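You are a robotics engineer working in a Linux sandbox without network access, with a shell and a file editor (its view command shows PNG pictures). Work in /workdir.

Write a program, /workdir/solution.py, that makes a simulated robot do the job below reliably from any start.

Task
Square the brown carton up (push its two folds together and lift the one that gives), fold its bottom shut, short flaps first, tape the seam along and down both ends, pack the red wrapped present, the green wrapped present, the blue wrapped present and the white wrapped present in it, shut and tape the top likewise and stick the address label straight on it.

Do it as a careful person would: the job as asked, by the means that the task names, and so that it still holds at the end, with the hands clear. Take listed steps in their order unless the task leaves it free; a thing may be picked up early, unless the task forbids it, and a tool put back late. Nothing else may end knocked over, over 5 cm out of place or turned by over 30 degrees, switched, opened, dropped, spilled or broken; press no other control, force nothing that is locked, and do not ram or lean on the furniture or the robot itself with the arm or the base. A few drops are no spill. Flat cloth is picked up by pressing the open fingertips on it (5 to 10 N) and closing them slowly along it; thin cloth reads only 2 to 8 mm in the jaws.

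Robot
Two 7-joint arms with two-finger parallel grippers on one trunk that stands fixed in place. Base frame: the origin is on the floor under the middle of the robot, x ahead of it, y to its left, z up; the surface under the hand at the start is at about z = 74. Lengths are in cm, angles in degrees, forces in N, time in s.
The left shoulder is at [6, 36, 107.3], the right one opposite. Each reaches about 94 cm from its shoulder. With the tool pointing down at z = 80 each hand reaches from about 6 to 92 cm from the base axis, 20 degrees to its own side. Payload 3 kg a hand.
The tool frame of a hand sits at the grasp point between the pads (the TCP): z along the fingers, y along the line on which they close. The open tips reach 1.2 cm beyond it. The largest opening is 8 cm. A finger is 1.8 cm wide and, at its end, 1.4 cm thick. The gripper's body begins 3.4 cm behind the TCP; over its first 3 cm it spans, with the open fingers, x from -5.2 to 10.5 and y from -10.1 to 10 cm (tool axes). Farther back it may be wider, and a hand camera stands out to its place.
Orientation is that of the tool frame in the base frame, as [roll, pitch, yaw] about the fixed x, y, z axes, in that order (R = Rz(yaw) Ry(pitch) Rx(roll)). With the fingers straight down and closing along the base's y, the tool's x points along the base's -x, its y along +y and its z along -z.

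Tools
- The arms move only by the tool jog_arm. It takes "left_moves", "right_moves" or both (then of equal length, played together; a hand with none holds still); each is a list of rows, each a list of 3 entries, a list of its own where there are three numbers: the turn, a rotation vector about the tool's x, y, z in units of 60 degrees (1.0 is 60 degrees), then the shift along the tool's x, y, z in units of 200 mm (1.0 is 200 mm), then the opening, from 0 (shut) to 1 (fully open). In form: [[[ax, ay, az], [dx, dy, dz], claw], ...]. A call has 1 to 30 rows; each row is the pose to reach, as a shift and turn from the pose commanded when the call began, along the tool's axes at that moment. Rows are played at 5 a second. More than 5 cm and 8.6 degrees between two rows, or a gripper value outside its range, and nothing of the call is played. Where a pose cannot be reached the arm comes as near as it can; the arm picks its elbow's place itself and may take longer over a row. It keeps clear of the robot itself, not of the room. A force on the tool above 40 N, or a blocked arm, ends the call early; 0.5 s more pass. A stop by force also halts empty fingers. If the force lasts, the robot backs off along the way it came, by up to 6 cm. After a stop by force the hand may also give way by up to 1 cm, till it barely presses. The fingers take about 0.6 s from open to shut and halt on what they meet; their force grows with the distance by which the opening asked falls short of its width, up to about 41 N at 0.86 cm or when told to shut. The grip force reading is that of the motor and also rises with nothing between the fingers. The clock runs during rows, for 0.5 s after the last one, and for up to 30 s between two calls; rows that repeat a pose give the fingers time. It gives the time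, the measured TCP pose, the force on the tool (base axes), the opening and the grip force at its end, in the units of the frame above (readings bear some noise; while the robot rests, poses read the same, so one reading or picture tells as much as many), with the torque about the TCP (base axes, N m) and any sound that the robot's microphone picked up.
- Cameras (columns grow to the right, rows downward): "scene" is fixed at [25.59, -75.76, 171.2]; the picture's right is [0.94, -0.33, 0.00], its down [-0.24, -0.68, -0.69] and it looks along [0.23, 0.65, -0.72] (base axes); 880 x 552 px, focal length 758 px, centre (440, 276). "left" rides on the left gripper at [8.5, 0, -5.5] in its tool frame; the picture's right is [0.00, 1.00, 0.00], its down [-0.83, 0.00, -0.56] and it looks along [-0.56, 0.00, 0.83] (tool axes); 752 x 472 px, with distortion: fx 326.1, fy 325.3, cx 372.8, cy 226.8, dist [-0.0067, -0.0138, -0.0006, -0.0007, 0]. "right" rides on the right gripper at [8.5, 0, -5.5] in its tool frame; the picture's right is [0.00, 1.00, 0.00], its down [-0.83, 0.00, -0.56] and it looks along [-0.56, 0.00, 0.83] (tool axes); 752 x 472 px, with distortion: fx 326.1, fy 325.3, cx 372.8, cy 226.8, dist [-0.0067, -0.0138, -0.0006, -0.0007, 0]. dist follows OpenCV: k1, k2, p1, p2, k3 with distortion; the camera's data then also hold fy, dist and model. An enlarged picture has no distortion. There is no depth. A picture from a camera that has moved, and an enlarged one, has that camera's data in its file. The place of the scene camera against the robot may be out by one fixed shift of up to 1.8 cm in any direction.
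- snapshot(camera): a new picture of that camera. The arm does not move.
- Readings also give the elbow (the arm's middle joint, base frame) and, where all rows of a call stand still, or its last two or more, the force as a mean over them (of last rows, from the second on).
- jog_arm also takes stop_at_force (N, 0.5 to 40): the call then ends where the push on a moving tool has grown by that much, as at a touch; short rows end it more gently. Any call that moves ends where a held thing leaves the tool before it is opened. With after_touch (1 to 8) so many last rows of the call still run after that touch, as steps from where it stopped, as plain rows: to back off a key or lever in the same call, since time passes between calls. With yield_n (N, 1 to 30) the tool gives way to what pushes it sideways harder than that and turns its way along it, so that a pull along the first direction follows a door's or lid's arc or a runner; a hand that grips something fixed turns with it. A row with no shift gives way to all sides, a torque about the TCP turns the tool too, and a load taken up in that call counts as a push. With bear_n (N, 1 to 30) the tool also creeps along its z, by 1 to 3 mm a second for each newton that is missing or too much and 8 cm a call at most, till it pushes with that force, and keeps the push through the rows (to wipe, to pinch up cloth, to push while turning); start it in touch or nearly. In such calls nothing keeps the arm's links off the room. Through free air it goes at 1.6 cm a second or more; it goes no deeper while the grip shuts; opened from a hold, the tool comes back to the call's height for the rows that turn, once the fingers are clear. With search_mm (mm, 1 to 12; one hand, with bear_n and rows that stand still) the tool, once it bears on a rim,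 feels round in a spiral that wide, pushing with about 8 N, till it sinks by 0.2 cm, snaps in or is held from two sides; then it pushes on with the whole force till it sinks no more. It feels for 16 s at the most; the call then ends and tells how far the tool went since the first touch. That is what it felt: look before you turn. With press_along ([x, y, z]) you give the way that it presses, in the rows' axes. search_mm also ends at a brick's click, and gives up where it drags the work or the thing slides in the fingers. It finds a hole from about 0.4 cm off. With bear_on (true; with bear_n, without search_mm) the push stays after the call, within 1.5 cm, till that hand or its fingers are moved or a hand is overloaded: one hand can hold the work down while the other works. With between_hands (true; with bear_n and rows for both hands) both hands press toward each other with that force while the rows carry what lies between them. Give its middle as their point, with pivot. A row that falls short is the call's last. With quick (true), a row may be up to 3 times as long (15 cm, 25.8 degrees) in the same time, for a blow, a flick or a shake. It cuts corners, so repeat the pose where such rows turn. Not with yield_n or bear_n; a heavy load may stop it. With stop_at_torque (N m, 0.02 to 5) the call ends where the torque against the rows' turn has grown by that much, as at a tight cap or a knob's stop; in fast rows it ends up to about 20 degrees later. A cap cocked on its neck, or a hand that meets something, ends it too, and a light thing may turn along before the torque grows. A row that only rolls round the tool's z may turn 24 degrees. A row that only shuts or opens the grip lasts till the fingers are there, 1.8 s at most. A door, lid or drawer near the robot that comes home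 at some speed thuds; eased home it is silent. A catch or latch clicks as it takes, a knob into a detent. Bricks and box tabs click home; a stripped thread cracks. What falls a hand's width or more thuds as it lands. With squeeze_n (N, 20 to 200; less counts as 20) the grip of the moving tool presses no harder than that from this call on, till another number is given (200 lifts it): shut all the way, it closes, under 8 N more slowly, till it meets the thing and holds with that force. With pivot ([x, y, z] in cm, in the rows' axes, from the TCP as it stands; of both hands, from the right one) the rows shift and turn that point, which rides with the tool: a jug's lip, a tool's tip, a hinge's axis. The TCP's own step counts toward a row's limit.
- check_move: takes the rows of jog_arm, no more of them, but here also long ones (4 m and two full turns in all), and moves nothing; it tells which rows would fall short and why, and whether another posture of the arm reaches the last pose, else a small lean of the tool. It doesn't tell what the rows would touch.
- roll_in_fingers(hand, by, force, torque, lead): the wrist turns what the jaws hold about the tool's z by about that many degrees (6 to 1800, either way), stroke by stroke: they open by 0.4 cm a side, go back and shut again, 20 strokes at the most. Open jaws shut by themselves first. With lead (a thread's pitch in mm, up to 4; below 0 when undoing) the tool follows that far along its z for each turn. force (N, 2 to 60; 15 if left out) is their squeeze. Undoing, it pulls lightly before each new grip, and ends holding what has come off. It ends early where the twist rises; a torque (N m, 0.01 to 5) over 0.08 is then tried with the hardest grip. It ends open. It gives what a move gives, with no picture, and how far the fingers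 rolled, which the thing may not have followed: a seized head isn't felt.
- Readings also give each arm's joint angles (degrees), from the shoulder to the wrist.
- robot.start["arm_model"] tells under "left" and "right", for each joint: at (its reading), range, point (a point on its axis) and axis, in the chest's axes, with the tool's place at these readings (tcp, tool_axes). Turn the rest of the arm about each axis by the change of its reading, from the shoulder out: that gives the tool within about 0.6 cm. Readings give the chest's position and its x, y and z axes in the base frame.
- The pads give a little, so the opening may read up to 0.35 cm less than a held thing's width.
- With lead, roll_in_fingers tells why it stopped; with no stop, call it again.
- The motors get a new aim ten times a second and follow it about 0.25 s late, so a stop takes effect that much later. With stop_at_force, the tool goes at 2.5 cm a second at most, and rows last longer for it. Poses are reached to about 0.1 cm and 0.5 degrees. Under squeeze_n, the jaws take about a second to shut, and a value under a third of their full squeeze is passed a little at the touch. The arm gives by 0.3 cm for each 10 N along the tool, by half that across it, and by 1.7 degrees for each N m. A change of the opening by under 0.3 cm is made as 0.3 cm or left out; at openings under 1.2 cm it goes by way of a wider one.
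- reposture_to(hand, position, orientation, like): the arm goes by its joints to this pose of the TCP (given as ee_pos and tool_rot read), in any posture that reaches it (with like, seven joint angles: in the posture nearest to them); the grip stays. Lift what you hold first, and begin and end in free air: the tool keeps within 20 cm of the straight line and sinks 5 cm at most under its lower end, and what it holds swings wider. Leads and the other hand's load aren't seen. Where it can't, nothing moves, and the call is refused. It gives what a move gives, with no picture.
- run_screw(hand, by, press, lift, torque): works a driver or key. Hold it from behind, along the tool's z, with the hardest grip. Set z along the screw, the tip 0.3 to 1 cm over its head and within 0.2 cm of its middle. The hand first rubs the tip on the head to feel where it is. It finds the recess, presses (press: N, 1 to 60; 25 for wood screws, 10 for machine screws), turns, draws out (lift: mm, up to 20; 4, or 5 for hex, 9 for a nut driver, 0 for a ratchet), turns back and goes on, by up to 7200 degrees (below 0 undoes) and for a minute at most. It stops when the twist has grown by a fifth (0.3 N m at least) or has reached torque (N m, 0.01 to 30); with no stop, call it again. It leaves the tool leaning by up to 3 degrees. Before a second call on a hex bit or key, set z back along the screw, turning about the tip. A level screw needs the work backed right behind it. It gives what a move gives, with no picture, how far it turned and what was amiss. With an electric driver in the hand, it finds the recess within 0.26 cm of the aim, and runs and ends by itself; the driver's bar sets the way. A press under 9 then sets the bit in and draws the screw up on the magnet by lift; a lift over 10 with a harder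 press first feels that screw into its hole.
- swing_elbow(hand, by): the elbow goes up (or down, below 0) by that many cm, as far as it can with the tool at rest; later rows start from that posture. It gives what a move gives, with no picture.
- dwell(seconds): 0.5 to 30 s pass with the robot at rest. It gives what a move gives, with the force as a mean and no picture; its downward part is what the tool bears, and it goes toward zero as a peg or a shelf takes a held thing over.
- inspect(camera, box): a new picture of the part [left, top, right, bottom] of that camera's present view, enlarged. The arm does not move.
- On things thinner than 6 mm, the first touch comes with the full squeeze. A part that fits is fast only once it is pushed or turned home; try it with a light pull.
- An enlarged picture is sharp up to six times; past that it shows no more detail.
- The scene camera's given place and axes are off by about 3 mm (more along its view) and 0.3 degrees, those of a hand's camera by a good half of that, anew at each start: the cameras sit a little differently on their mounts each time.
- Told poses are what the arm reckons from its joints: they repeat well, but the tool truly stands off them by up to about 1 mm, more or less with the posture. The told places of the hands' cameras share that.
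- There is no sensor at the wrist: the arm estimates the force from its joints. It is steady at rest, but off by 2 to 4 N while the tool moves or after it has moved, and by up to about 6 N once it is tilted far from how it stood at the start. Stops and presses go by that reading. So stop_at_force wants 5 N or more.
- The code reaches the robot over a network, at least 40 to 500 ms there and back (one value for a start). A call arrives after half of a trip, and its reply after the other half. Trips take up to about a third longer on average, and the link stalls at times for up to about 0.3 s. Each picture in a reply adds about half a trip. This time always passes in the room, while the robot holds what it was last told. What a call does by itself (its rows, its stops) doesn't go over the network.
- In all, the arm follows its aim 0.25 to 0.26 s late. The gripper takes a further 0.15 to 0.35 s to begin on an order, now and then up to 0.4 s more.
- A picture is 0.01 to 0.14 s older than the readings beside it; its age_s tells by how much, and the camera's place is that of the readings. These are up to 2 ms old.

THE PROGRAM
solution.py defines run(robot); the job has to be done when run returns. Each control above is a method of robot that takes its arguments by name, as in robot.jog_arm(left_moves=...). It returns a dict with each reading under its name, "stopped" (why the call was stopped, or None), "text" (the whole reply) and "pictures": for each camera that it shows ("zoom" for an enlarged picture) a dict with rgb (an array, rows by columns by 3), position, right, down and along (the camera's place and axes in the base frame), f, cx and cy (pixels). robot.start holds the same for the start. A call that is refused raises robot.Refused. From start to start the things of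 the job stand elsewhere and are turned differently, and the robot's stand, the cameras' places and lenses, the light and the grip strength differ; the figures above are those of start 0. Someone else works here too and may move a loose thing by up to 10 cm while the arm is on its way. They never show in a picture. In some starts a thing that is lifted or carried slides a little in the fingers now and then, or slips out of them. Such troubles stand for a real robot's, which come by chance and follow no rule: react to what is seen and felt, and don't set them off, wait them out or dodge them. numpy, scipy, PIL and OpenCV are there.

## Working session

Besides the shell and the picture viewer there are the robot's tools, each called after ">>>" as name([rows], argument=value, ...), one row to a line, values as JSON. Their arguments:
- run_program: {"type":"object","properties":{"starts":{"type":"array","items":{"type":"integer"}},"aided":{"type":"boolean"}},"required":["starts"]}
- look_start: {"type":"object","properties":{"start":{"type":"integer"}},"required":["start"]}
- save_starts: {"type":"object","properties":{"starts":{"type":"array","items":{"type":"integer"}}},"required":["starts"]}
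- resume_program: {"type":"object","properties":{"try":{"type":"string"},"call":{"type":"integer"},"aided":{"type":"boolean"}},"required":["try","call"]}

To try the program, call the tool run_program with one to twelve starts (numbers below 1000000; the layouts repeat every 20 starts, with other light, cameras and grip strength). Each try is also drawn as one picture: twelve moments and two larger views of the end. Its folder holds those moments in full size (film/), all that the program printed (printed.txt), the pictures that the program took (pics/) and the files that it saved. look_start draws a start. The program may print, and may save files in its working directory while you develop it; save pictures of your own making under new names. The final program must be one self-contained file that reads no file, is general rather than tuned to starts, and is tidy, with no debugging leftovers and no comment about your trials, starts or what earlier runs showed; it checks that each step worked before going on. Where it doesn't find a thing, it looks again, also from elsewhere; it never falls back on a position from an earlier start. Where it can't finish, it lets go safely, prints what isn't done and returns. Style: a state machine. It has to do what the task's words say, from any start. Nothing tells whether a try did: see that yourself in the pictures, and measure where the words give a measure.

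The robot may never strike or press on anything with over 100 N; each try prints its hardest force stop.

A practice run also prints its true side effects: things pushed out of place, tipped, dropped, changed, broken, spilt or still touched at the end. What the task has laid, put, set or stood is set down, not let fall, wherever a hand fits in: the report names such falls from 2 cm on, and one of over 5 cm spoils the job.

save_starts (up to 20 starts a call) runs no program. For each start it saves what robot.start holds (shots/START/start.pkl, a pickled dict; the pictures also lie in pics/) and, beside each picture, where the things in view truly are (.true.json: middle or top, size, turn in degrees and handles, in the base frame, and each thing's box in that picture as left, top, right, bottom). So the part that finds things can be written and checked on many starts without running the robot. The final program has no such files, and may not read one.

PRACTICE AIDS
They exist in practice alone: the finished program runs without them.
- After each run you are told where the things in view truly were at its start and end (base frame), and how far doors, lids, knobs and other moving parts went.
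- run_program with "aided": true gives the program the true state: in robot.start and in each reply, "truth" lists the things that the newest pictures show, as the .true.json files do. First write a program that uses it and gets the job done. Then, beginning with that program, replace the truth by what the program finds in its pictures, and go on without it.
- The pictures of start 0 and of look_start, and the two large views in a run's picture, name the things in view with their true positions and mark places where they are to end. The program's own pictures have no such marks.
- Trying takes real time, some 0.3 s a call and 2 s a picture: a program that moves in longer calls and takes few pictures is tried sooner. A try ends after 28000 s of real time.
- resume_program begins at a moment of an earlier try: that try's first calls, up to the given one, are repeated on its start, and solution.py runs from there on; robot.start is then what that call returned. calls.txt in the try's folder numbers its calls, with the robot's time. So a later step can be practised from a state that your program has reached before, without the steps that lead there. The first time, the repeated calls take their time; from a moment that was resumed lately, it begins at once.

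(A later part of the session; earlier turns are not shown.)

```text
look_again: stopped in row 2 (left hand): the arm was blocked (forearm on something outside)
letting go: stopped in row 1 (left hand): the arm was blocked (forearm on something outside)
letting go: stopped in row 1 (left hand): the arm was blocked (forearm on something outside)
look_again: stopped in row 2 (left hand): the arm was blocked (forearm on something outside)
Not done: pack the red present, pack the green present, pack the blue present, pack the white present, fold the top, tape the top, put the tape gun back, stick the label on

start 369: the program ran to its end; ended at 948 s after 423 calls; force stops 0; side effects: none; picture: runs/097_start369/film.png
truly, at the start (base frame, cm): brown carton middle [63.3, -9.0, 74.2], turned -108.0 degrees; wrapped present middle [48.6, 24.2, 76.5], turned -6.0 degrees; brown carton inside top [59.0, -7.6, 81.8], turned -108.0 degrees; wrapped present middle [58.5, 22.7, 76.7], turned -13.0 degrees; wrapped present middle [47.3, 15.8, 76.2], turned -11.0 degrees; wrapped present middle [57.2, 14.4, 76.4], turned -4.0 degrees; address label middle [77.8, 20.1, 81.5], turned -79.0 degrees; present board middle [52.9, 19.3, 74.4], turned -9.0 degrees; brown carton back wall middle [58.5, -23.3, 75.1], turned to 178.0 degrees (shut 90.0, open 0.0); brown carton left wall middle [64.4, -5.7, 74.8], turned to 2.0 degrees (shut 90.0, open 0.0); brown carton back bottom flap middle [50.1, -20.5, 75.1], turned to 0.0 degrees (shut 90.0, open 0.0); brown carton front bottom flap middle [54.8, -6.2, 74.2], turned to 0.0 degrees (shut 90.0, open 0.0); brown carton left bottom flap middle [56.3, -3.0, 74.8], turned to 0.0 degrees (shut 90.0, open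 0.0); brown carton right wall middle [57.4, -26.6, 74.4], turned to 2.0 degrees (shut 90.0, open 0.0); brown carton back top flap middle [67.0, -26.1, 75.1], turned to 0.0 degrees (shut 90.0, open 0.0); brown carton front top flap middle [71.7, -11.8, 74.2], turned to 0.0 degrees (shut 90.0, open 0.0)
truly, at the end (base frame, cm): brown carton middle [52.4, -13.8, 79.2], turned 13.0 degrees; address label middle [53.1, -17.9, 84.5], turned -77.0 degrees; brown carton front top flap middle [53.3, -17.5, 84.3], turned to 90.3 degrees (shut 90.0, open 0.0); brown carton right top flap middle [61.7, -19.7, 83.9], turned to 90.0 degrees (shut 90.0, open 0.0); brown carton left top flap middle [47.2, -22.7, 83.9], turned to 90.0 degrees (shut 90.0, open 0.0); brown carton back top flap middle [55.6, -24.9, 84.3], turned to 90.2 degrees (shut 90.0, open 0.0); brown carton right wall middle [65.4, -18.8, 79.2], turned to 87.4 degrees (shut 90.0, open 0.0); red tape gun middle [60.0, -46.6, 76.9], turned -10.0 degrees; brown carton left wall middle [43.5, -23.6, 79.2], turned to 87.4 degrees (shut 90.0, open 0.0); present board middle [52.9, 19.3, 74.4], turned -9.0 degrees; brown carton back wall middle [56.4, -28.6, 79.2], turned to 92.6 degrees (shut 90.0, open 0.0)
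truly, parts that move: brown carton back wall turns from 90 (shut) to 0 (open) degrees: 178 at the start, 45 to 178 on the way, 92.6 at the end; brown carton left wall turns from 90 (shut) to 0 (open) degrees: 2 at the start, 2 to 135 on the way, 87.4 at the end; brown carton back bottom flap turns from 90 (shut) to 0 (open) degrees: 0 at the start, -13.6 to 90.3 on the way, 90 at the end; brown carton front bottom flap turns from 90 (shut) to 0 (open) degrees: 0 at the start, -3 to 90.3 on the way, 90 at the end; brown carton left bottom flap turns from 90 (shut) to 0 (open) degrees: 0 at the start, 0 to 120.4 on the way, 89.7 at the end; brown carton right wall turns from 90 (shut) to 0 (open) degrees: 2 at the start, 2 to 135 on the way, 87.4 at the end; brown carton back top flap turns from 90 (shut) to 0 (open) degrees: 0 at the start, -124.8 to 90.3 on the way, 90.2 at the end; brown carton front top flap turns from 90 (shut) to 0 (open) degrees: 0 at the start, -126 to 90.3 on the way, 90.3 at the end
pack: stopped in row 3 (left hand): the held thing left the tool
All done.

start 370: the program ran to its end; ended at 908 s after 418 calls; force stops 0; side effects: none; picture: runs/097_start370/film.png
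truly, at the start (base frame, cm): brown carton middle [61.5, -6.0, 74.2], turned -90.0 degrees; wrapped present middle [60.7, 24.4, 76.5], turned -83.0 degrees; brown carton inside top [57.0, -6.0, 81.8], turned -90.0 degrees; wrapped present middle [61.4, 14.4, 76.7], turned -90.0 degrees; wrapped present middle [52.4, 23.8, 76.2], turned -88.0 degrees; wrapped present middle [53.0, 13.9, 76.4], turned -81.0 degrees; address label middle [75.4, 19.5, 81.5], turned -90.0 degrees; brown carton back wall middle [61.5, -21.0, 75.1], turned to 178.0 degrees (shut 90.0, open 0.0); present board middle [56.9, 19.1, 74.4], turned -86.0 degrees; brown carton right wall middle [61.5, -24.5, 74.4], turned to 2.0 degrees (shut 90.0, open 0.0); brown carton back top flap middle [70.4, -21.0, 75.1], turned to 0.0 degrees (shut 90.0, open 0.0); brown carton back bottom flap middle [52.6, -21.0, 75.1], turned to 0.0 degrees (shut 90.0, open 0.0); brown carton right top flap middle [70.0, -24.5, 74.4], turned to -0.0 degrees (shut 90.0, open 0.0); brown carton right bottom flap middle [53.0, -24.5, 74.4], turned to -0.0 degrees (shut 90.0, open 0.0); label feeder middle [78.0, 19.5, 77.7], turned -90.0 degrees; brown carton left wall middle [61.5, -2.5, 74.8], turned to 2.0 degrees (shut 90.0, open 0.0)
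truly, at the end (base frame, cm): brown carton middle [60.5, -0.4, 79.2], turned 1.0 degrees; address label middle [60.4, -4.3, 84.5], turned -89.0 degrees; brown carton front top flap middle [60.6, -4.2, 84.3], turned to 90.3 degrees (shut 90.0, open 0.0); brown carton back top flap middle [61.3, -11.9, 84.3], turned to 90.1 degrees (shut 90.0, open 0.0); brown carton left top flap middle [53.6, -8.0, 83.9], turned to 90.0 degrees (shut 90.0, open 0.0); brown carton right top flap middle [68.3, -8.1, 83.9], turned to 90.0 degrees (shut 90.0, open 0.0); brown carton back wall middle [61.4, -15.7, 79.2], turned to 92.6 degrees (shut 90.0, open 0.0); brown carton left wall middle [49.8, -8.2, 79.2], turned to 87.4 degrees (shut 90.0, open 0.0); brown carton right wall middle [72.1, -7.9, 79.2], turned to 87.4 degrees (shut 90.0, open 0.0); red tape gun middle [63.3, -43.0, 76.9], turned 10.0 degrees; carton leaflet middle [94.5, -8.5, 87.3], turned -90.0 degrees; present board middle [56.9, 19.1, 74.4], turned -86.0 degrees; label feeder middle [78.0, 19.5, 77.7], turned -90.0 degrees
truly, parts that move: brown carton back wall turns from 90 (shut) to 0 (open) degrees: 178 at the start, 45 to 178 on the way, 92.6 at the end; brown carton right wall turns from 90 (shut) to 0 (open) degrees: 2 at the start, 2 to 135 on the way, 87.4 at the end; brown carton back top flap turns from 90 (shut) to 0 (open) degrees: 0 at the start, -124.6 to 90.3 on the way, 90.1 at the end; brown carton back bottom flap turns from 90 (shut) to 0 (open) degrees: 0 at the start, -17 to 90.3 on the way, 90 at the end; brown carton right top flap turns from 90 (shut) to 0 (open) degrees: -0 at the start, -0 to 117.2 on the way, 90 at the end; brown carton right bottom flap turns from 90 (shut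) to 0 (open) degrees: -0 at the start, -0 to 118.1 on the way, 89.7 at the end; brown carton left wall turns from 90 (shut) to 0 (open) degrees: 2 at the start, 2 to 135 on the way, 87.4 at the end; brown carton front bottom flap turns from 90 (shut) to 0 (open) degrees: 0 at the start, -4 to 90.3 on the way, 90 at the end
All done.

start 371: the program ran to its end; ended at 874 s after 415 calls; force stops 0; side effects: none; picture: runs/097_start371/film.png
truly, at the start (base frame, cm): brown carton middle [57.1, -8.1, 74.2], turned -91.0 degrees; wrapped present middle [46.5, 19.7, 76.5], turned 93.0 degrees; brown carton inside top [52.7, -8.0, 81.8], turned -91.0 degrees; wrapped present middle [46.6, 29.7, 76.7], turned 86.0 degrees; wrapped present middle [54.9, 19.7, 76.2], turned 88.0 degrees; wrapped present middle [55.0, 29.7, 76.4], turned 95.0 degrees; address label middle [66.6, 20.1, 81.5], turned -93.0 degrees; present board middle [50.7, 24.7, 74.4], turned 90.0 degrees; label feeder middle [69.2, 20.0, 77.7], turned -93.0 degrees; brown carton back wall middle [56.9, -23.1, 75.1], turned to 178.0 degrees (shut 90.0, open 0.0); brown carton back bottom flap middle [48.0, -22.9, 75.1], turned to 0.0 degrees (shut 90.0, open 0.0); brown carton left wall middle [57.2, -4.6, 74.8], turned to 2.0 degrees (shut 90.0, open 0.0); brown carton back top flap middle [65.8, -23.2, 75.1], turned to 0.0 degrees (shut 90.0, open 0.0); brown carton right wall middle [56.8, -26.6, 74.4], turned to 2.0 degrees (shut 90.0, open 0.0); brown carton front bottom flap middle [48.3, -7.9, 74.2], turned to 0.0 degrees (shut 90.0, open 0.0); brown carton left bottom flap middle [48.7, -4.4, 74.8], turned to 0.0 degrees (shut 90.0, open 0.0)
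truly, at the end (base frame, cm): brown carton middle [42.0, -13.1, 79.2], turned 24.0 degrees; address label middle [44.2, -16.8, 84.5], turned -66.0 degrees; brown carton back top flap middle [47.2, -23.4, 84.3], turned to 90.2 degrees (shut 90.0, open 0.0); brown carton front top flap middle [43.5, -16.6, 84.3], turned to 90.3 degrees (shut 90.0, open 0.0); brown carton left top flap middle [38.6, -22.8, 83.9], turned to 89.9 degrees (shut 90.0, open 0.0); brown carton right top flap middle [52.2, -17.1, 83.9], turned to 89.9 degrees (shut 90.0, open 0.0); brown carton back wall middle [48.8, -26.9, 79.2], turned to 92.6 degrees (shut 90.0, open 0.0); brown carton left wall middle [35.2, -24.5, 79.2], turned to 87.4 degrees (shut 90.0, open 0.0); brown carton right wall middle [55.6, -15.5, 79.2], turned to 87.4 degrees (shut 90.0, open 0.0); red tape gun middle [55.8, -43.0, 76.9], turned 5.0 degrees; present board middle [50.7, 24.7, 74.4], turned 90.0 degrees; label feeder middle [69.2, 20.0, 77.7], turned -93.0 degrees
truly, parts that move: brown carton back wall turns from 90 (shut) to 0 (open) degrees: 178 at the start, 45 to 178 on the way, 92.6 at the end; brown carton back bottom flap turns from 90 (shut) to 0 (open) degrees: 0 at the start, -14 to 90.3 on the way, 90 at the end; brown carton left wall turns from 90 (shut) to 0 (open) degrees: 2 at the start, 2 to 135 on the way, 87.4 at the end; brown carton back top flap turns from 90 (shut) to 0 (open) degrees: 0 at the start, -125.5 to 90.3 on the way, 90.2 at the end; brown carton right wall turns from 90 (shut) to 0 (open) degrees: 2 at the start, 2 to 135 on the way, 87.4 at the end; brown carton front bottom flap turns from 90 (shut) to 0 (open) degrees: 0 at the start, -2.2 to 90.3 on the way, 90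 at the end; brown carton left bottom flap turns from 90 (shut) to 0 (open) degrees: 0 at the start, 0 to 118.1 on the way, 89.7 at the end; brown carton right bottom flap turns from 90 (shut) to 0 (open) degrees: -0 at the start, -0 to 122.2 on the way, 89.7 at the end
All done.

start 372: the program ran to its end; ended at 875 s after 440 calls; force stops 0; side effects: none; picture: runs/097_start372/film.png
truly, at the start (base frame, cm): brown carton middle [59.6, -0.8, 74.2], turned -111.0 degrees; wrapped present middle [58.5, 28.6, 76.5], turned -162.0 degrees; brown carton inside top [55.4, 0.8, 81.8], turned -111.0 degrees; wrapped present middle [48.9, 26.0, 76.7], turned -169.0 degrees; wrapped present middle [56.3, 36.7, 76.2], turned -167.0 degrees; wrapped present middle [46.7, 34.1, 76.4], turned -160.0 degrees; address label middle [70.4, 19.5, 81.5], turned -90.0 degrees; brown carton back bottom flap middle [46.0, -11.6, 75.1], turned to 0.0 degrees (shut 90.0, open 0.0); present board middle [52.6, 31.4, 74.4], turned -165.0 degrees; brown carton back wall middle [54.3, -14.8, 75.1], turned to 178.0 degrees (shut 90.0, open 0.0); brown carton front bottom flap middle [51.3, 2.4, 74.2], turned to 0.0 degrees (shut 90.0, open 0.0); brown carton left bottom flap middle [52.9, 5.5, 74.8], turned to 0.0 degrees (shut 90.0, open 0.0); brown carton left wall middle [60.8, 2.5, 74.8], turned to 2.0 degrees (shut 90.0, open 0.0); brown carton back top flap middle [62.6, -17.9, 75.1], turned to 0.0 degrees (shut 90.0, open 0.0); brown carton front top flap middle [67.9, -3.9, 74.2], turned to 0.0 degrees (shut 90.0, open 0.0); brown carton left top flap middle [68.8, -0.5, 74.8], turned to 0.0 degrees (shut 90.0, open 0.0)
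truly, at the end (base frame, cm): brown carton middle [52.5, 11.0, 79.2], turned 7.0 degrees; address label middle [52.7, 7.1, 84.5], turned -83.0 degrees; brown carton front top flap middle [53.0, 7.2, 84.3], turned to 90.3 degrees (shut 90.0, open 0.0); brown carton back top flap middle [54.5, -0.4, 84.3], turned to 90.2 degrees (shut 90.0, open 0.0); brown carton left top flap middle [46.4, 2.8, 83.9], turned to 90.0 degrees (shut 90.0, open 0.0); brown carton right top flap middle [61.1, 4.1, 83.9], turned to 90.0 degrees (shut 90.0, open 0.0); brown carton back wall middle [54.9, -4.1, 79.2], turned to 92.6 degrees (shut 90.0, open 0.0); brown carton left wall middle [42.6, 2.1, 79.2], turned to 87.4 degrees (shut 90.0, open 0.0); brown carton right wall middle [64.8, 4.7, 79.2], turned to 87.4 degrees (shut 90.0, open 0.0); label feeder middle [73.0, 19.5, 77.7], turned -90.0 degrees; red tape gun middle [54.6, -46.6, 76.9], turned 14.0 degrees; present board middle [52.6, 31.4, 74.4], turned -165.0 degrees
truly, parts that move: brown carton back bottom flap turns from 90 (shut) to 0 (open) degrees: 0 at the start, -16.1 to 90.3 on the way, 90 at the end; brown carton back wall turns from 90 (shut) to 0 (open) degrees: 178 at the start, 45 to 178 on the way, 92.6 at the end; brown carton front bottom flap turns from 90 (shut) to 0 (open) degrees: 0 at the start, -4.6 to 90.3 on the way, 90 at the end; brown carton left bottom flap turns from 90 (shut) to 0 (open) degrees: 0 at the start, 0 to 119.1 on the way, 89.7 at the end; brown carton left wall turns from 90 (shut) to 0 (open) degrees: 2 at the start, 2 to 135 on the way, 87.4 at the end; brown carton back top flap turns from 90 (shut) to 0 (open) degrees: 0 at the start, -125.7 to 90.3 on the way, 90.2 at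 the end; brown carton front top flap turns from 90 (shut) to 0 (open) degrees: 0 at the start, -125.9 to 90.3 on the way, 90.3 at the end; brown carton left top flap turns from 90 (shut) to 0 (open) degrees: 0 at the start, -0.8 to 119.6 on the way, 90 at the end
All done.

start 373: the program ran to its end; ended at 852 s after 409 calls; force stops 0; side effects: none; picture: runs/097_start373/film.png
truly, at the start (base frame, cm): brown carton middle [47.8, 4.8, 74.2], turned -63.0 degrees; wrapped present middle [45.5, 41.4, 76.5], turned -40.0 degrees; brown carton inside top [43.8, 2.8, 81.8], turned -63.0 degrees; wrapped present middle [52.8, 34.6, 76.7], turned -47.0 degrees; wrapped present middle [39.8, 35.3, 76.2], turned -45.0 degrees; wrapped present middle [47.1, 28.4, 76.4], turned -38.0 degrees; address label middle [67.3, 27.0, 81.5], turned -106.0 degrees; brown carton back bottom flap middle [46.6, -12.6, 75.1], turned to 0.0 degrees (shut 90.0, open 0.0); brown carton back wall middle [54.5, -8.6, 75.1], turned to 178.0 degrees (shut 90.0, open 0.0); brown carton right bottom flap middle [48.5, -15.5, 74.4], turned to -0.0 degrees (shut 90.0, open 0.0); brown carton right wall middle [56.1, -11.7, 74.4], turned to 2.0 degrees (shut 90.0, open 0.0); brown carton front bottom flap middle [39.8, 0.8, 74.2], turned to 0.0 degrees (shut 90.0, open 0.0); brown carton left bottom flap middle [38.6, 4.1, 74.8], turned to 0.0 degrees (shut 90.0, open 0.0); brown carton back top flap middle [62.5, -4.6, 75.1], turned to 0.0 degrees (shut 90.0, open 0.0); brown carton left wall middle [46.2, 8.0, 74.8], turned to 2.0 degrees (shut 90.0, open 0.0); brown carton right top flap middle [63.7, -7.9, 74.4], turned to -0.0 degrees (shut 90.0, open 0.0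)
truly, at the end (base frame, cm): brown carton middle [53.3, 13.3, 79.2], turned 4.0 degrees; address label middle [53.4, 9.5, 84.5], turned -86.0 degrees; brown carton front top flap middle [53.5, 9.4, 84.3], turned to 90.3 degrees (shut 90.0, open 0.0); brown carton back top flap middle [54.7, 1.8, 84.3], turned to 90.2 degrees (shut 90.0, open 0.0); brown carton left top flap middle [46.7, 5.3, 83.9], turned to 90.0 degrees (shut 90.0, open 0.0); brown carton right top flap middle [61.5, 5.9, 83.9], turned to 90.0 degrees (shut 90.0, open 0.0); brown carton back wall middle [54.9, -2.0, 79.2], turned to 92.6 degrees (shut 90.0, open 0.0); brown carton left wall middle [43.0, 4.9, 79.2], turned to 87.4 degrees (shut 90.0, open 0.0); brown carton right wall middle [65.3, 6.3, 79.2], turned to 87.4 degrees (shut 90.0, open 0.0); red tape gun middle [54.6, -32.9, 76.9], turned 28.0 degrees; label feeder middle [69.8, 26.3, 77.7], turned -106.0 degrees; carton leaflet middle [87.0, -8.5, 87.3], turned -86.0 degrees
truly, parts that move: brown carton back bottom flap turns from 90 (shut) to 0 (open) degrees: 0 at the start, -14 to 90.3 on the way, 90 at the end; brown carton back wall turns from 90 (shut) to 0 (open) degrees: 178 at the start, 45.1 to 178 on the way, 92.6 at the end; brown carton right bottom flap turns from 90 (shut) to 0 (open) degrees: -0 at the start, -0 to 122.9 on the way, 89.7 at the end; brown carton right wall turns from 90 (shut) to 0 (open) degrees: 2 at the start, 2 to 134.9 on the way, 87.4 at the end; brown carton front bottom flap turns from 90 (shut) to 0 (open) degrees: 0 at the start, -3.6 to 90.3 on the way, 90 at the end; brown carton left bottom flap turns from 90 (shut) to 0 (open) degrees: 0 at the start, 0 to 117.4 on the way,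 89.7 at the end; brown carton back top flap turns from 90 (shut) to 0 (open) degrees: 0 at the start, -125.5 to 90.3 on the way, 90.2 at the end; brown carton left wall turns from 90 (shut) to 0 (open) degrees: 2 at the start, 2 to 134.9 on the way, 87.4 at the end
All done.

start 374: the program ran to its end; ended at 771 s after 389 calls; force stops 0; side effects: none; picture: runs/097_start374/film.png
truly, at the start (base frame, cm): brown carton middle [54.5, -5.8, 74.2], turned -65.0 degrees; wrapped present middle [42.8, 34.8, 76.5], turned 37.0 degrees; brown carton inside top [50.5, -7.7, 81.8], turned -65.0 degrees; wrapped present middle [51.1, 40.4, 76.7], turned 30.0 degrees; wrapped present middle [47.5, 27.8, 76.2], turned 32.0 degrees; wrapped present middle [55.8, 33.5, 76.4], turned 39.0 degrees; address label middle [72.1, 29.7, 81.5], turned -88.0 degrees; brown carton back top flap middle [69.0, -15.5, 75.1], turned to 0.0 degrees (shut 90.0, open 0.0); brown carton back wall middle [60.9, -19.4, 75.1], turned to 178.0 degrees (shut 90.0, open 0.0); brown carton right top flap middle [70.1, -18.9, 74.4], turned to -0.0 degrees (shut 90.0, open 0.0); present board middle [49.3, 34.1, 74.4], turned 34.0 degrees; brown carton right wall middle [62.5, -22.5, 74.4], turned to 2.0 degrees (shut 90.0, open 0.0); brown carton back bottom flap middle [52.9, -23.2, 75.1], turned to 0.0 degrees (shut 90.0, open 0.0); brown carton right bottom flap middle [54.8, -26.2, 74.4], turned to -0.0 degrees (shut 90.0, open 0.0); carton leaflet middle [87.6, -2.1, 87.3], turned -84.0 degrees; brown carton front top flap middle [62.5, -2.0, 74.2], turned to 0.0 degrees (shut 90.0, open 0.0)
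truly, at the end (base frame, cm): brown carton middle [53.4, 13.5, 79.2], turned 7.0 degrees; address label middle [53.8, 9.2, 84.5], turned -83.0 degrees; brown carton front top flap middle [53.8, 9.7, 84.3], turned to 90.3 degrees (shut 90.0, open 0.0); brown carton back top flap middle [55.4, 2.1, 84.3], turned to 90.2 degrees (shut 90.0, open 0.0); brown carton left top flap middle [47.3, 5.2, 83.9], turned to 90.0 degrees (shut 90.0, open 0.0); brown carton right top flap middle [61.9, 6.6, 83.9], turned to 90.0 degrees (shut 90.0, open 0.0); brown carton back wall middle [55.8, -1.7, 79.2], turned to 92.6 degrees (shut 90.0, open 0.0); brown carton left wall middle [43.5, 4.5, 79.2], turned to 87.4 degrees (shut 90.0, open 0.0); brown carton right wall middle [65.7, 7.2, 79.2], turned to 87.4 degrees (shut 90.0, open 0.0); red tape gun middle [59.9, -41.1, 76.9], turned -9.0 degrees; carton leaflet middle [87.6, -2.1, 87.3], turned -84.0 degrees; label feeder middle [74.7, 29.8, 77.7], turned -88.0 degrees; present board middle [49.3, 34.1, 74.4], turned 34.0 degrees
truly, parts that move: brown carton back top flap turns from 90 (shut) to 0 (open) degrees: 0 at the start, -125.1 to 90.3 on the way, 90.2 at the end; brown carton back wall turns from 90 (shut) to 0 (open) degrees: 178 at the start, 45.7 to 178 on the way, 92.6 at the end; brown carton right top flap turns from 90 (shut) to 0 (open) degrees: -0 at the start, -0 to 120 on the way, 90 at the end; brown carton right wall turns from 90 (shut) to 0 (open) degrees: 2 at the start, 2 to 134.4 on the way, 87.4 at the end; brown carton back bottom flap turns from 90 (shut) to 0 (open) degrees: 0 at the start, -11.9 to 90.3 on the way, 90 at the end; brown carton right bottom flap turns from 90 (shut) to 0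 (open) degrees: -0 at the start, -0 to 120.3 on the way, 89.7 at the end; brown carton front top flap turns from 90 (shut) to 0 (open) degrees: 0 at the start, -125.9 to 90.3 on the way, 90.3 at the end; brown carton front bottom flap turns from 90 (shut) to 0 (open) degrees: 0 at the start, -1.5 to 90.3 on the way, 90 at the end
All done.

start 375: the program ran to its end; ended at 957 s after 431 calls; force stops 1, the hardest at 47 N; side effects: none; picture: runs/097_start375/film.png
truly, at the start (base frame, cm): brown carton middle [51.2, -1.4, 74.2], turned -86.0 degrees; wrapped present middle [43.1, 30.4, 76.5], turned -36.0 degrees; brown carton inside top [46.7, -1.7, 81.8], turned -86.0 degrees; wrapped present middle [50.8, 24.1, 76.7], turned -43.0 degrees; wrapped present middle [37.8, 23.9, 76.2], turned -41.0 degrees; wrapped present middle [45.5, 17.6, 76.4], turned -34.0 degrees; address label middle [66.8, 27.5, 81.5], turned -85.0 degrees; label feeder middle [69.4, 27.7, 77.7], turned -85.0 degrees; present board middle [44.3, 24.0, 74.4], turned -39.0 degrees; brown carton back top flap middle [61.0, -15.8, 75.1], turned to 0.0 degrees (shut 90.0, open 0.0); brown carton back wall middle [52.2, -16.4, 75.1], turned to 178.0 degrees (shut 90.0, open 0.0); brown carton right top flap middle [60.9, -19.3, 74.4], turned to -0.0 degrees (shut 90.0, open 0.0); brown carton right wall middle [52.4, -19.9, 74.4], turned to 2.0 degrees (shut 90.0, open 0.0); brown carton front top flap middle [60.0, -0.8, 74.2], turned to 0.0 degrees (shut 90.0, open 0.0); brown carton left top flap middle [59.4, 2.7, 74.8], turned to 0.0 degrees (shut 90.0, open 0.0); carton leaflet middle [84.7, -5.1, 87.3], turned -74.0 degrees
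truly, at the end (base frame, cm): brown carton middle [44.2, -5.8, 79.2], turned 28.0 degrees; address label middle [46.4, -9.5, 84.5], turned -61.0 degrees; brown carton front top flap middle [46.0, -9.2, 84.3], turned to 90.3 degrees (shut 90.0, open 0.0); brown carton right top flap middle [54.6, -9.2, 83.9], turned to 90.0 degrees (shut 90.0, open 0.0); brown carton back top flap middle [50.1, -15.7, 84.3], turned to 90.2 degrees (shut 90.0, open 0.0); brown carton left top flap middle [41.4, -15.7, 83.9], turned to 90.0 degrees (shut 90.0, open 0.0); brown carton right wall middle [58.0, -7.3, 79.2], turned to 87.4 degrees (shut 90.0, open 0.0); brown carton back wall middle [51.9, -19.1, 79.2], turned to 92.6 degrees (shut 90.0, open 0.0); brown carton left wall middle [38.1, -17.6, 79.2], turned to 87.4 degrees (shut 90.0, open 0.0); red tape gun middle [50.7, -36.6, 76.9], turned 6.0 degrees; present board middle [44.3, 24.1, 74.4], turned -39.0 degrees
truly, parts that move: brown carton back top flap turns from 90 (shut) to 0 (open) degrees: 0 at the start, -124.7 to 90.3 on the way, 90.2 at the end; brown carton back wall turns from 90 (shut) to 0 (open) degrees: 178 at the start, 45 to 178 on the way, 92.6 at the end; brown carton right top flap turns from 90 (shut) to 0 (open) degrees: -0 at the start, -0 to 118.3 on the way, 90 at the end; brown carton right wall turns from 90 (shut) to 0 (open) degrees: 2 at the start, 2 to 135 on the way, 87.4 at the end; brown carton front top flap turns from 90 (shut) to 0 (open) degrees: 0 at the start, -126.8 to 90.3 on the way, 90.3 at the end; brown carton left top flap turns from 90 (shut) to 0 (open) degrees: 0 at the start, 0 to 120.1 on the way, 90 at the end; brown carton left wall turns from 90 (shut) to 0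 (open) degrees: 2 at the start, 2 to 135 on the way, 87.4 at the end; brown carton right bottom flap turns from 90 (shut) to 0 (open) degrees: -0 at the start, -0 to 120.3 on the way, 89.7 at the end
square: stopped in row 5 (right hand): the force on the tool passed its limit at 47 N (the readings are from after the stop)
square: the carton did not open
pack: stopped in row 3 (left hand): the held thing left the tool
All done.

start 376: the program ran to its end; ended at 931 s after 470 calls; force stops 0; side effects: none; picture: runs/097_start376/film.png
truly, at the start (base frame, cm): brown carton middle [54.8, -0.2, 74.2], turned -108.0 degrees; wrapped present middle [52.2, 27.2, 76.5], turned -132.0 degrees; brown carton inside top [50.6, 1.1, 81.8], turned -108.0 degrees; wrapped present middle [45.0, 20.1, 76.7], turned -139.0 degrees; wrapped present middle [46.3, 33.1, 76.2], turned -137.0 degrees; wrapped present middle [39.1, 26.1, 76.4], turned -130.0 degrees; address label middle [65.6, 25.5, 81.5], turned -95.0 degrees; brown carton back bottom flap middle [41.8, -11.8, 75.1], turned to 0.0 degrees (shut 90.0, open 0.0); brown carton back wall middle [50.3, -14.5, 75.1], turned to 178.0 degrees (shut 90.0, open 0.0); brown carton front bottom flap middle [46.4, 2.5, 74.2], turned to 0.0 degrees (shut 90.0, open 0.0); brown carton left bottom flap middle [47.8, 5.7, 74.8], turned to 0.0 degrees (shut 90.0, open 0.0); brown carton left wall middle [55.9, 3.1, 74.8], turned to 2.0 degrees (shut 90.0, open 0.0); brown carton right bottom flap middle [41.1, -15.3, 74.4], turned to -0.0 degrees (shut 90.0, open 0.0); brown carton right wall middle [49.2, -17.9, 74.4], turned to 2.0 degrees (shut 90.0, open 0.0); brown carton back top flap middle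 [58.8, -17.2, 75.1], turned to 0.0 degrees (shut 90.0, open 0.0); brown carton front top flap middle [63.3, -2.9, 74.2], turned to 0.0 degrees (shut 90.0, open 0.0)
truly, at the end (base frame, cm): brown carton middle [47.8, -10.9, 79.2], turned 21.0 degrees; address label middle [49.1, -14.5, 84.5], turned -68.0 degrees; brown carton front top flap middle [49.2, -14.5, 84.3], turned to 90.3 degrees (shut 90.0, open 0.0); brown carton right top flap middle [57.8, -15.4, 83.9], turned to 90.0 degrees (shut 90.0, open 0.0); brown carton back top flap middle [52.6, -21.4, 84.3], turned to 90.2 degrees (shut 90.0, open 0.0); brown carton left top flap middle [44.0, -20.5, 83.9], turned to 90.0 degrees (shut 90.0, open 0.0); brown carton right wall middle [61.3, -13.9, 79.2], turned to 87.4 degrees (shut 90.0, open 0.0); brown carton left wall middle [40.5, -22.0, 79.2], turned to 87.4 degrees (shut 90.0, open 0.0); red tape gun middle [58.1, -44.6, 76.9], turned 18.0 degrees; brown carton back wall middle [54.0, -25.0, 79.2], turned to 92.6 degrees (shut 90.0, open 0.0); present board middle [45.6, 26.6, 74.4], turned -135.0 degrees; label feeder middle [68.2, 25.2, 77.7], turned -95.0 degrees; carton leaflet middle [86.9, -0.6, 87.3], turned -88.0 degrees
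truly, parts that move: brown carton back bottom flap turns from 90 (shut) to 0 (open) degrees: 0 at the start, -18.6 to 90.3 on the way, 90 at the end; brown carton back wall turns from 90 (shut) to 0 (open) degrees: 178 at the start, 45 to 178 on the way, 92.6 at the end; brown carton front bottom flap turns from 90 (shut) to 0 (open) degrees: 0 at the start, -3.6 to 90.3 on the way, 90 at the end; brown carton left bottom flap turns from 90 (shut) to 0 (open) degrees: 0 at the start, 0 to 119 on the way, 89.7 at the end; brown carton left wall turns from 90 (shut) to 0 (open) degrees: 2 at the start, 2 to 135 on the way, 87.4 at the end; brown carton right bottom flap turns from 90 (shut) to 0 (open) degrees: -0 at the start, -0 to 118.9 on the way, 89.7 at the end; brown carton right wall turns from 90 (shut) to 0 (open) degrees: 2 at the start, 2 to 135 on the way, 87.4 at the end; brown carton back top flap turns from 90 (shut) to 0 (open) degrees: 0 at the start, -125.1 to 90.3 on the way, 90.2 at the end
tape: stopped in row 19 (right hand): the held thing left the tool
All done.

start 377: the program ran to its end; ended at 855 s after 394 calls; force stops 0; side effects: none; picture: runs/097_start377/film.png
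truly, at the start (base frame, cm): brown carton middle [45.2, -5.4, 74.2], turned -79.0 degrees; wrapped present middle [30.7, 26.0, 76.5], turned 63.0 degrees; brown carton inside top [40.8, -6.2, 81.8], turned -79.0 degrees; wrapped present middle [35.6, 34.7, 76.7], turned 56.0 degrees; wrapped present middle [38.0, 21.9, 76.2], turned 58.0 degrees; wrapped present middle [42.9, 30.6, 76.4], turned 65.0 degrees; address label middle [59.6, 28.8, 81.5], turned -80.0 degrees; brown carton back top flap middle [56.8, -18.4, 75.1], turned to 0.0 degrees (shut 90.0, open 0.0); brown carton right top flap middle [57.1, -21.9, 74.4], turned to -0.0 degrees (shut 90.0, open 0.0); carton leaflet middle [78.7, -2.2, 87.3], turned -73.0 degrees; brown carton back wall middle [48.1, -20.1, 75.1], turned to 178.0 degrees (shut 90.0, open 0.0); brown carton front top flap middle [53.9, -3.7, 74.2], turned to 0.0 degrees (shut 90.0, open 0.0); brown carton right wall middle [48.7, -23.5, 74.4], turned to 2.0 degrees (shut 90.0, open 0.0); label feeder middle [62.1, 29.2, 77.7], turned -80.0 degrees; brown carton left top flap middle [52.9, -0.3, 74.8], turned to 0.0 degrees (shut 90.0, open 0.0); brown carton left wall middle [44.5, -1.9, 74.8], turned to 2.0 degrees (shut 90.0, open 0.0)
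truly, at the end (base frame, cm): brown carton middle [47.0, -7.7, 79.2], turned 19.0 degrees; address label middle [48.1, -11.5, 84.5], turned -70.0 degrees; brown carton front top flap middle [48.2, -11.3, 84.3], turned to 90.3 degrees (shut 90.0, open 0.0); brown carton right top flap middle [56.8, -12.6, 83.9], turned to 90.0 degrees (shut 90.0, open 0.0); brown carton back top flap middle [51.3, -18.4, 84.3], turned to 90.2 degrees (shut 90.0, open 0.0); brown carton left top flap middle [42.7, -17.1, 83.9], turned to 90.0 degrees (shut 90.0, open 0.0); brown carton right wall middle [60.4, -11.3, 79.2], turned to 87.4 degrees (shut 90.0, open 0.0); red tape gun middle [42.8, -40.2, 76.9], turned 12.0 degrees; brown carton left wall middle [39.2, -18.5, 79.2], turned to 87.4 degrees (shut 90.0, open 0.0); brown carton back wall middle [52.5, -22.0, 79.2], turned to 92.6 degrees (shut 90.0, open 0.0); carton leaflet middle [78.7, -2.2, 87.3], turned -73.0 degrees; label feeder middle [62.1, 29.2, 77.7], turned -80.0 degrees
truly, parts that move: brown carton back top flap turns from 90 (shut) to 0 (open) degrees: 0 at the start, -123.5 to 90.3 on the way, 90.2 at the end; brown carton right top flap turns from 90 (shut) to 0 (open) degrees: -0 at the start, -0 to 119.2 on the way, 90 at the end; brown carton back wall turns from 90 (shut) to 0 (open) degrees: 178 at the start, 45 to 178 on the way, 92.6 at the end; brown carton front top flap turns from 90 (shut) to 0 (open) degrees: 0 at the start, -126.9 to 90.3 on the way, 90.3 at the end; brown carton right wall turns from 90 (shut) to 0 (open) degrees: 2 at the start, 2 to 135 on the way, 87.4 at the end; brown carton left top flap turns from 90 (shut) to 0 (open) degrees: 0 at the start, -0.4 to 119.7 on the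 way, 90 at the end; brown carton left wall turns from 90 (shut) to 0 (open) degrees: 2 at the start, 2 to 135 on the way, 87.4 at the end; brown carton back bottom flap turns from 90 (shut) to 0 (open) degrees: 0 at the start, -19.3 to 90.3 on the way, 90 at the end
All done.
```

```bash
cd /workdir; sed -n '185,$p' runs/097_start368/calls.txt | tr '\n' ';'; echo; ls runs/097_start368/pics | grep png | tail -16 | tr '\n' ' '; ls runs/097_start368/film
```

```text
185 397.5 s jog_arm;186 399.3 s jog_arm;187 400.7 s jog_arm;188 405.9 s jog_arm;189 408.0 s jog_arm;190 410.6 s jog_arm;191 410.9 s snapshot;192 411.4 s snapshot;193 414.3 s jog_arm;194 416.6 s jog_arm;195 418.4 s jog_arm;196 420.1 s jog_arm;197 420.4 s snapshot;198 423.2 s jog_arm;199 424.8 s jog_arm;200 425.1 s snapshot;201 428.0 s jog_arm;202 429.4 s jog_arm;203 430.8 s jog_arm;204 432.5 s jog_arm;205 433.9 s jog_arm;206 435.5 s jog_arm;207 435.9 s snapshot;208 438.4 s jog_arm;209 440.0 s jog_arm;210 440.3 s snapshot;211 442.2 s jog_arm;212 444.2 s jog_arm;213 445.8 s jog_arm;214 447.1 s jog_arm;215 451.1 s jog_arm;216 453.6 s jog_arm;217 453.9 s snapshot;218 454.4 s snapshot;219 457.3 s jog_arm;220 459.6 s jog_arm;221 461.1 s jog_arm;222 462.8 s jog_arm;223 463.1 s snapshot;224 465.9 s jog_arm;225 467.7 s jog_arm;226 468.9 s jog_arm;227 469.2 s snapshot;228 473.8 s jog_arm;229 476.0 s jog_arm;230 477.2 s jog_arm;231 483.7 s jog_arm;232 486.3 s jog_arm;233 493.4 s jog_arm;234 495.5 s jog_arm;235 499.1 s jog_arm;236 501.4 s jog_arm;237 505.1 s jog_arm;238 506.3 s jog_arm;239 509.6 s jog_arm;240 514.8 s jog_arm;241 516.2 s jog_arm;242 518.1 s swing_elbow;243 520.4 s jog_arm;244 522.4 s jog_arm;245 523.8 s jog_arm;246 524.9 s swing_elbow;247 526.8 s jog_arm;248 528.3 s jog_arm;249 530.6 s jog_arm;250 531.8 s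 swing_elbow;251 533.7 s jog_arm;252 536.1 s jog_arm;253 537.6 s jog_arm;254 539.0 s swing_elbow;255 540.2 s jog_arm;
150_right.png 153_right.png 199_left.png 200_right.png 220_left.png 221_right.png 229_left.png 230_right.png 236_left.png 239_left.png 246_left.png 249_left.png 257_left.png 258_right.png 263_left.png 268_left.png 00_0s.png
01_25s.png
02_50s.png
03_78s.png
04_109s.png
05_139s.png
06_175s.png
07_220s.png
08_282s.png
09_355s.png
10_442s.png
11_540s.png
```

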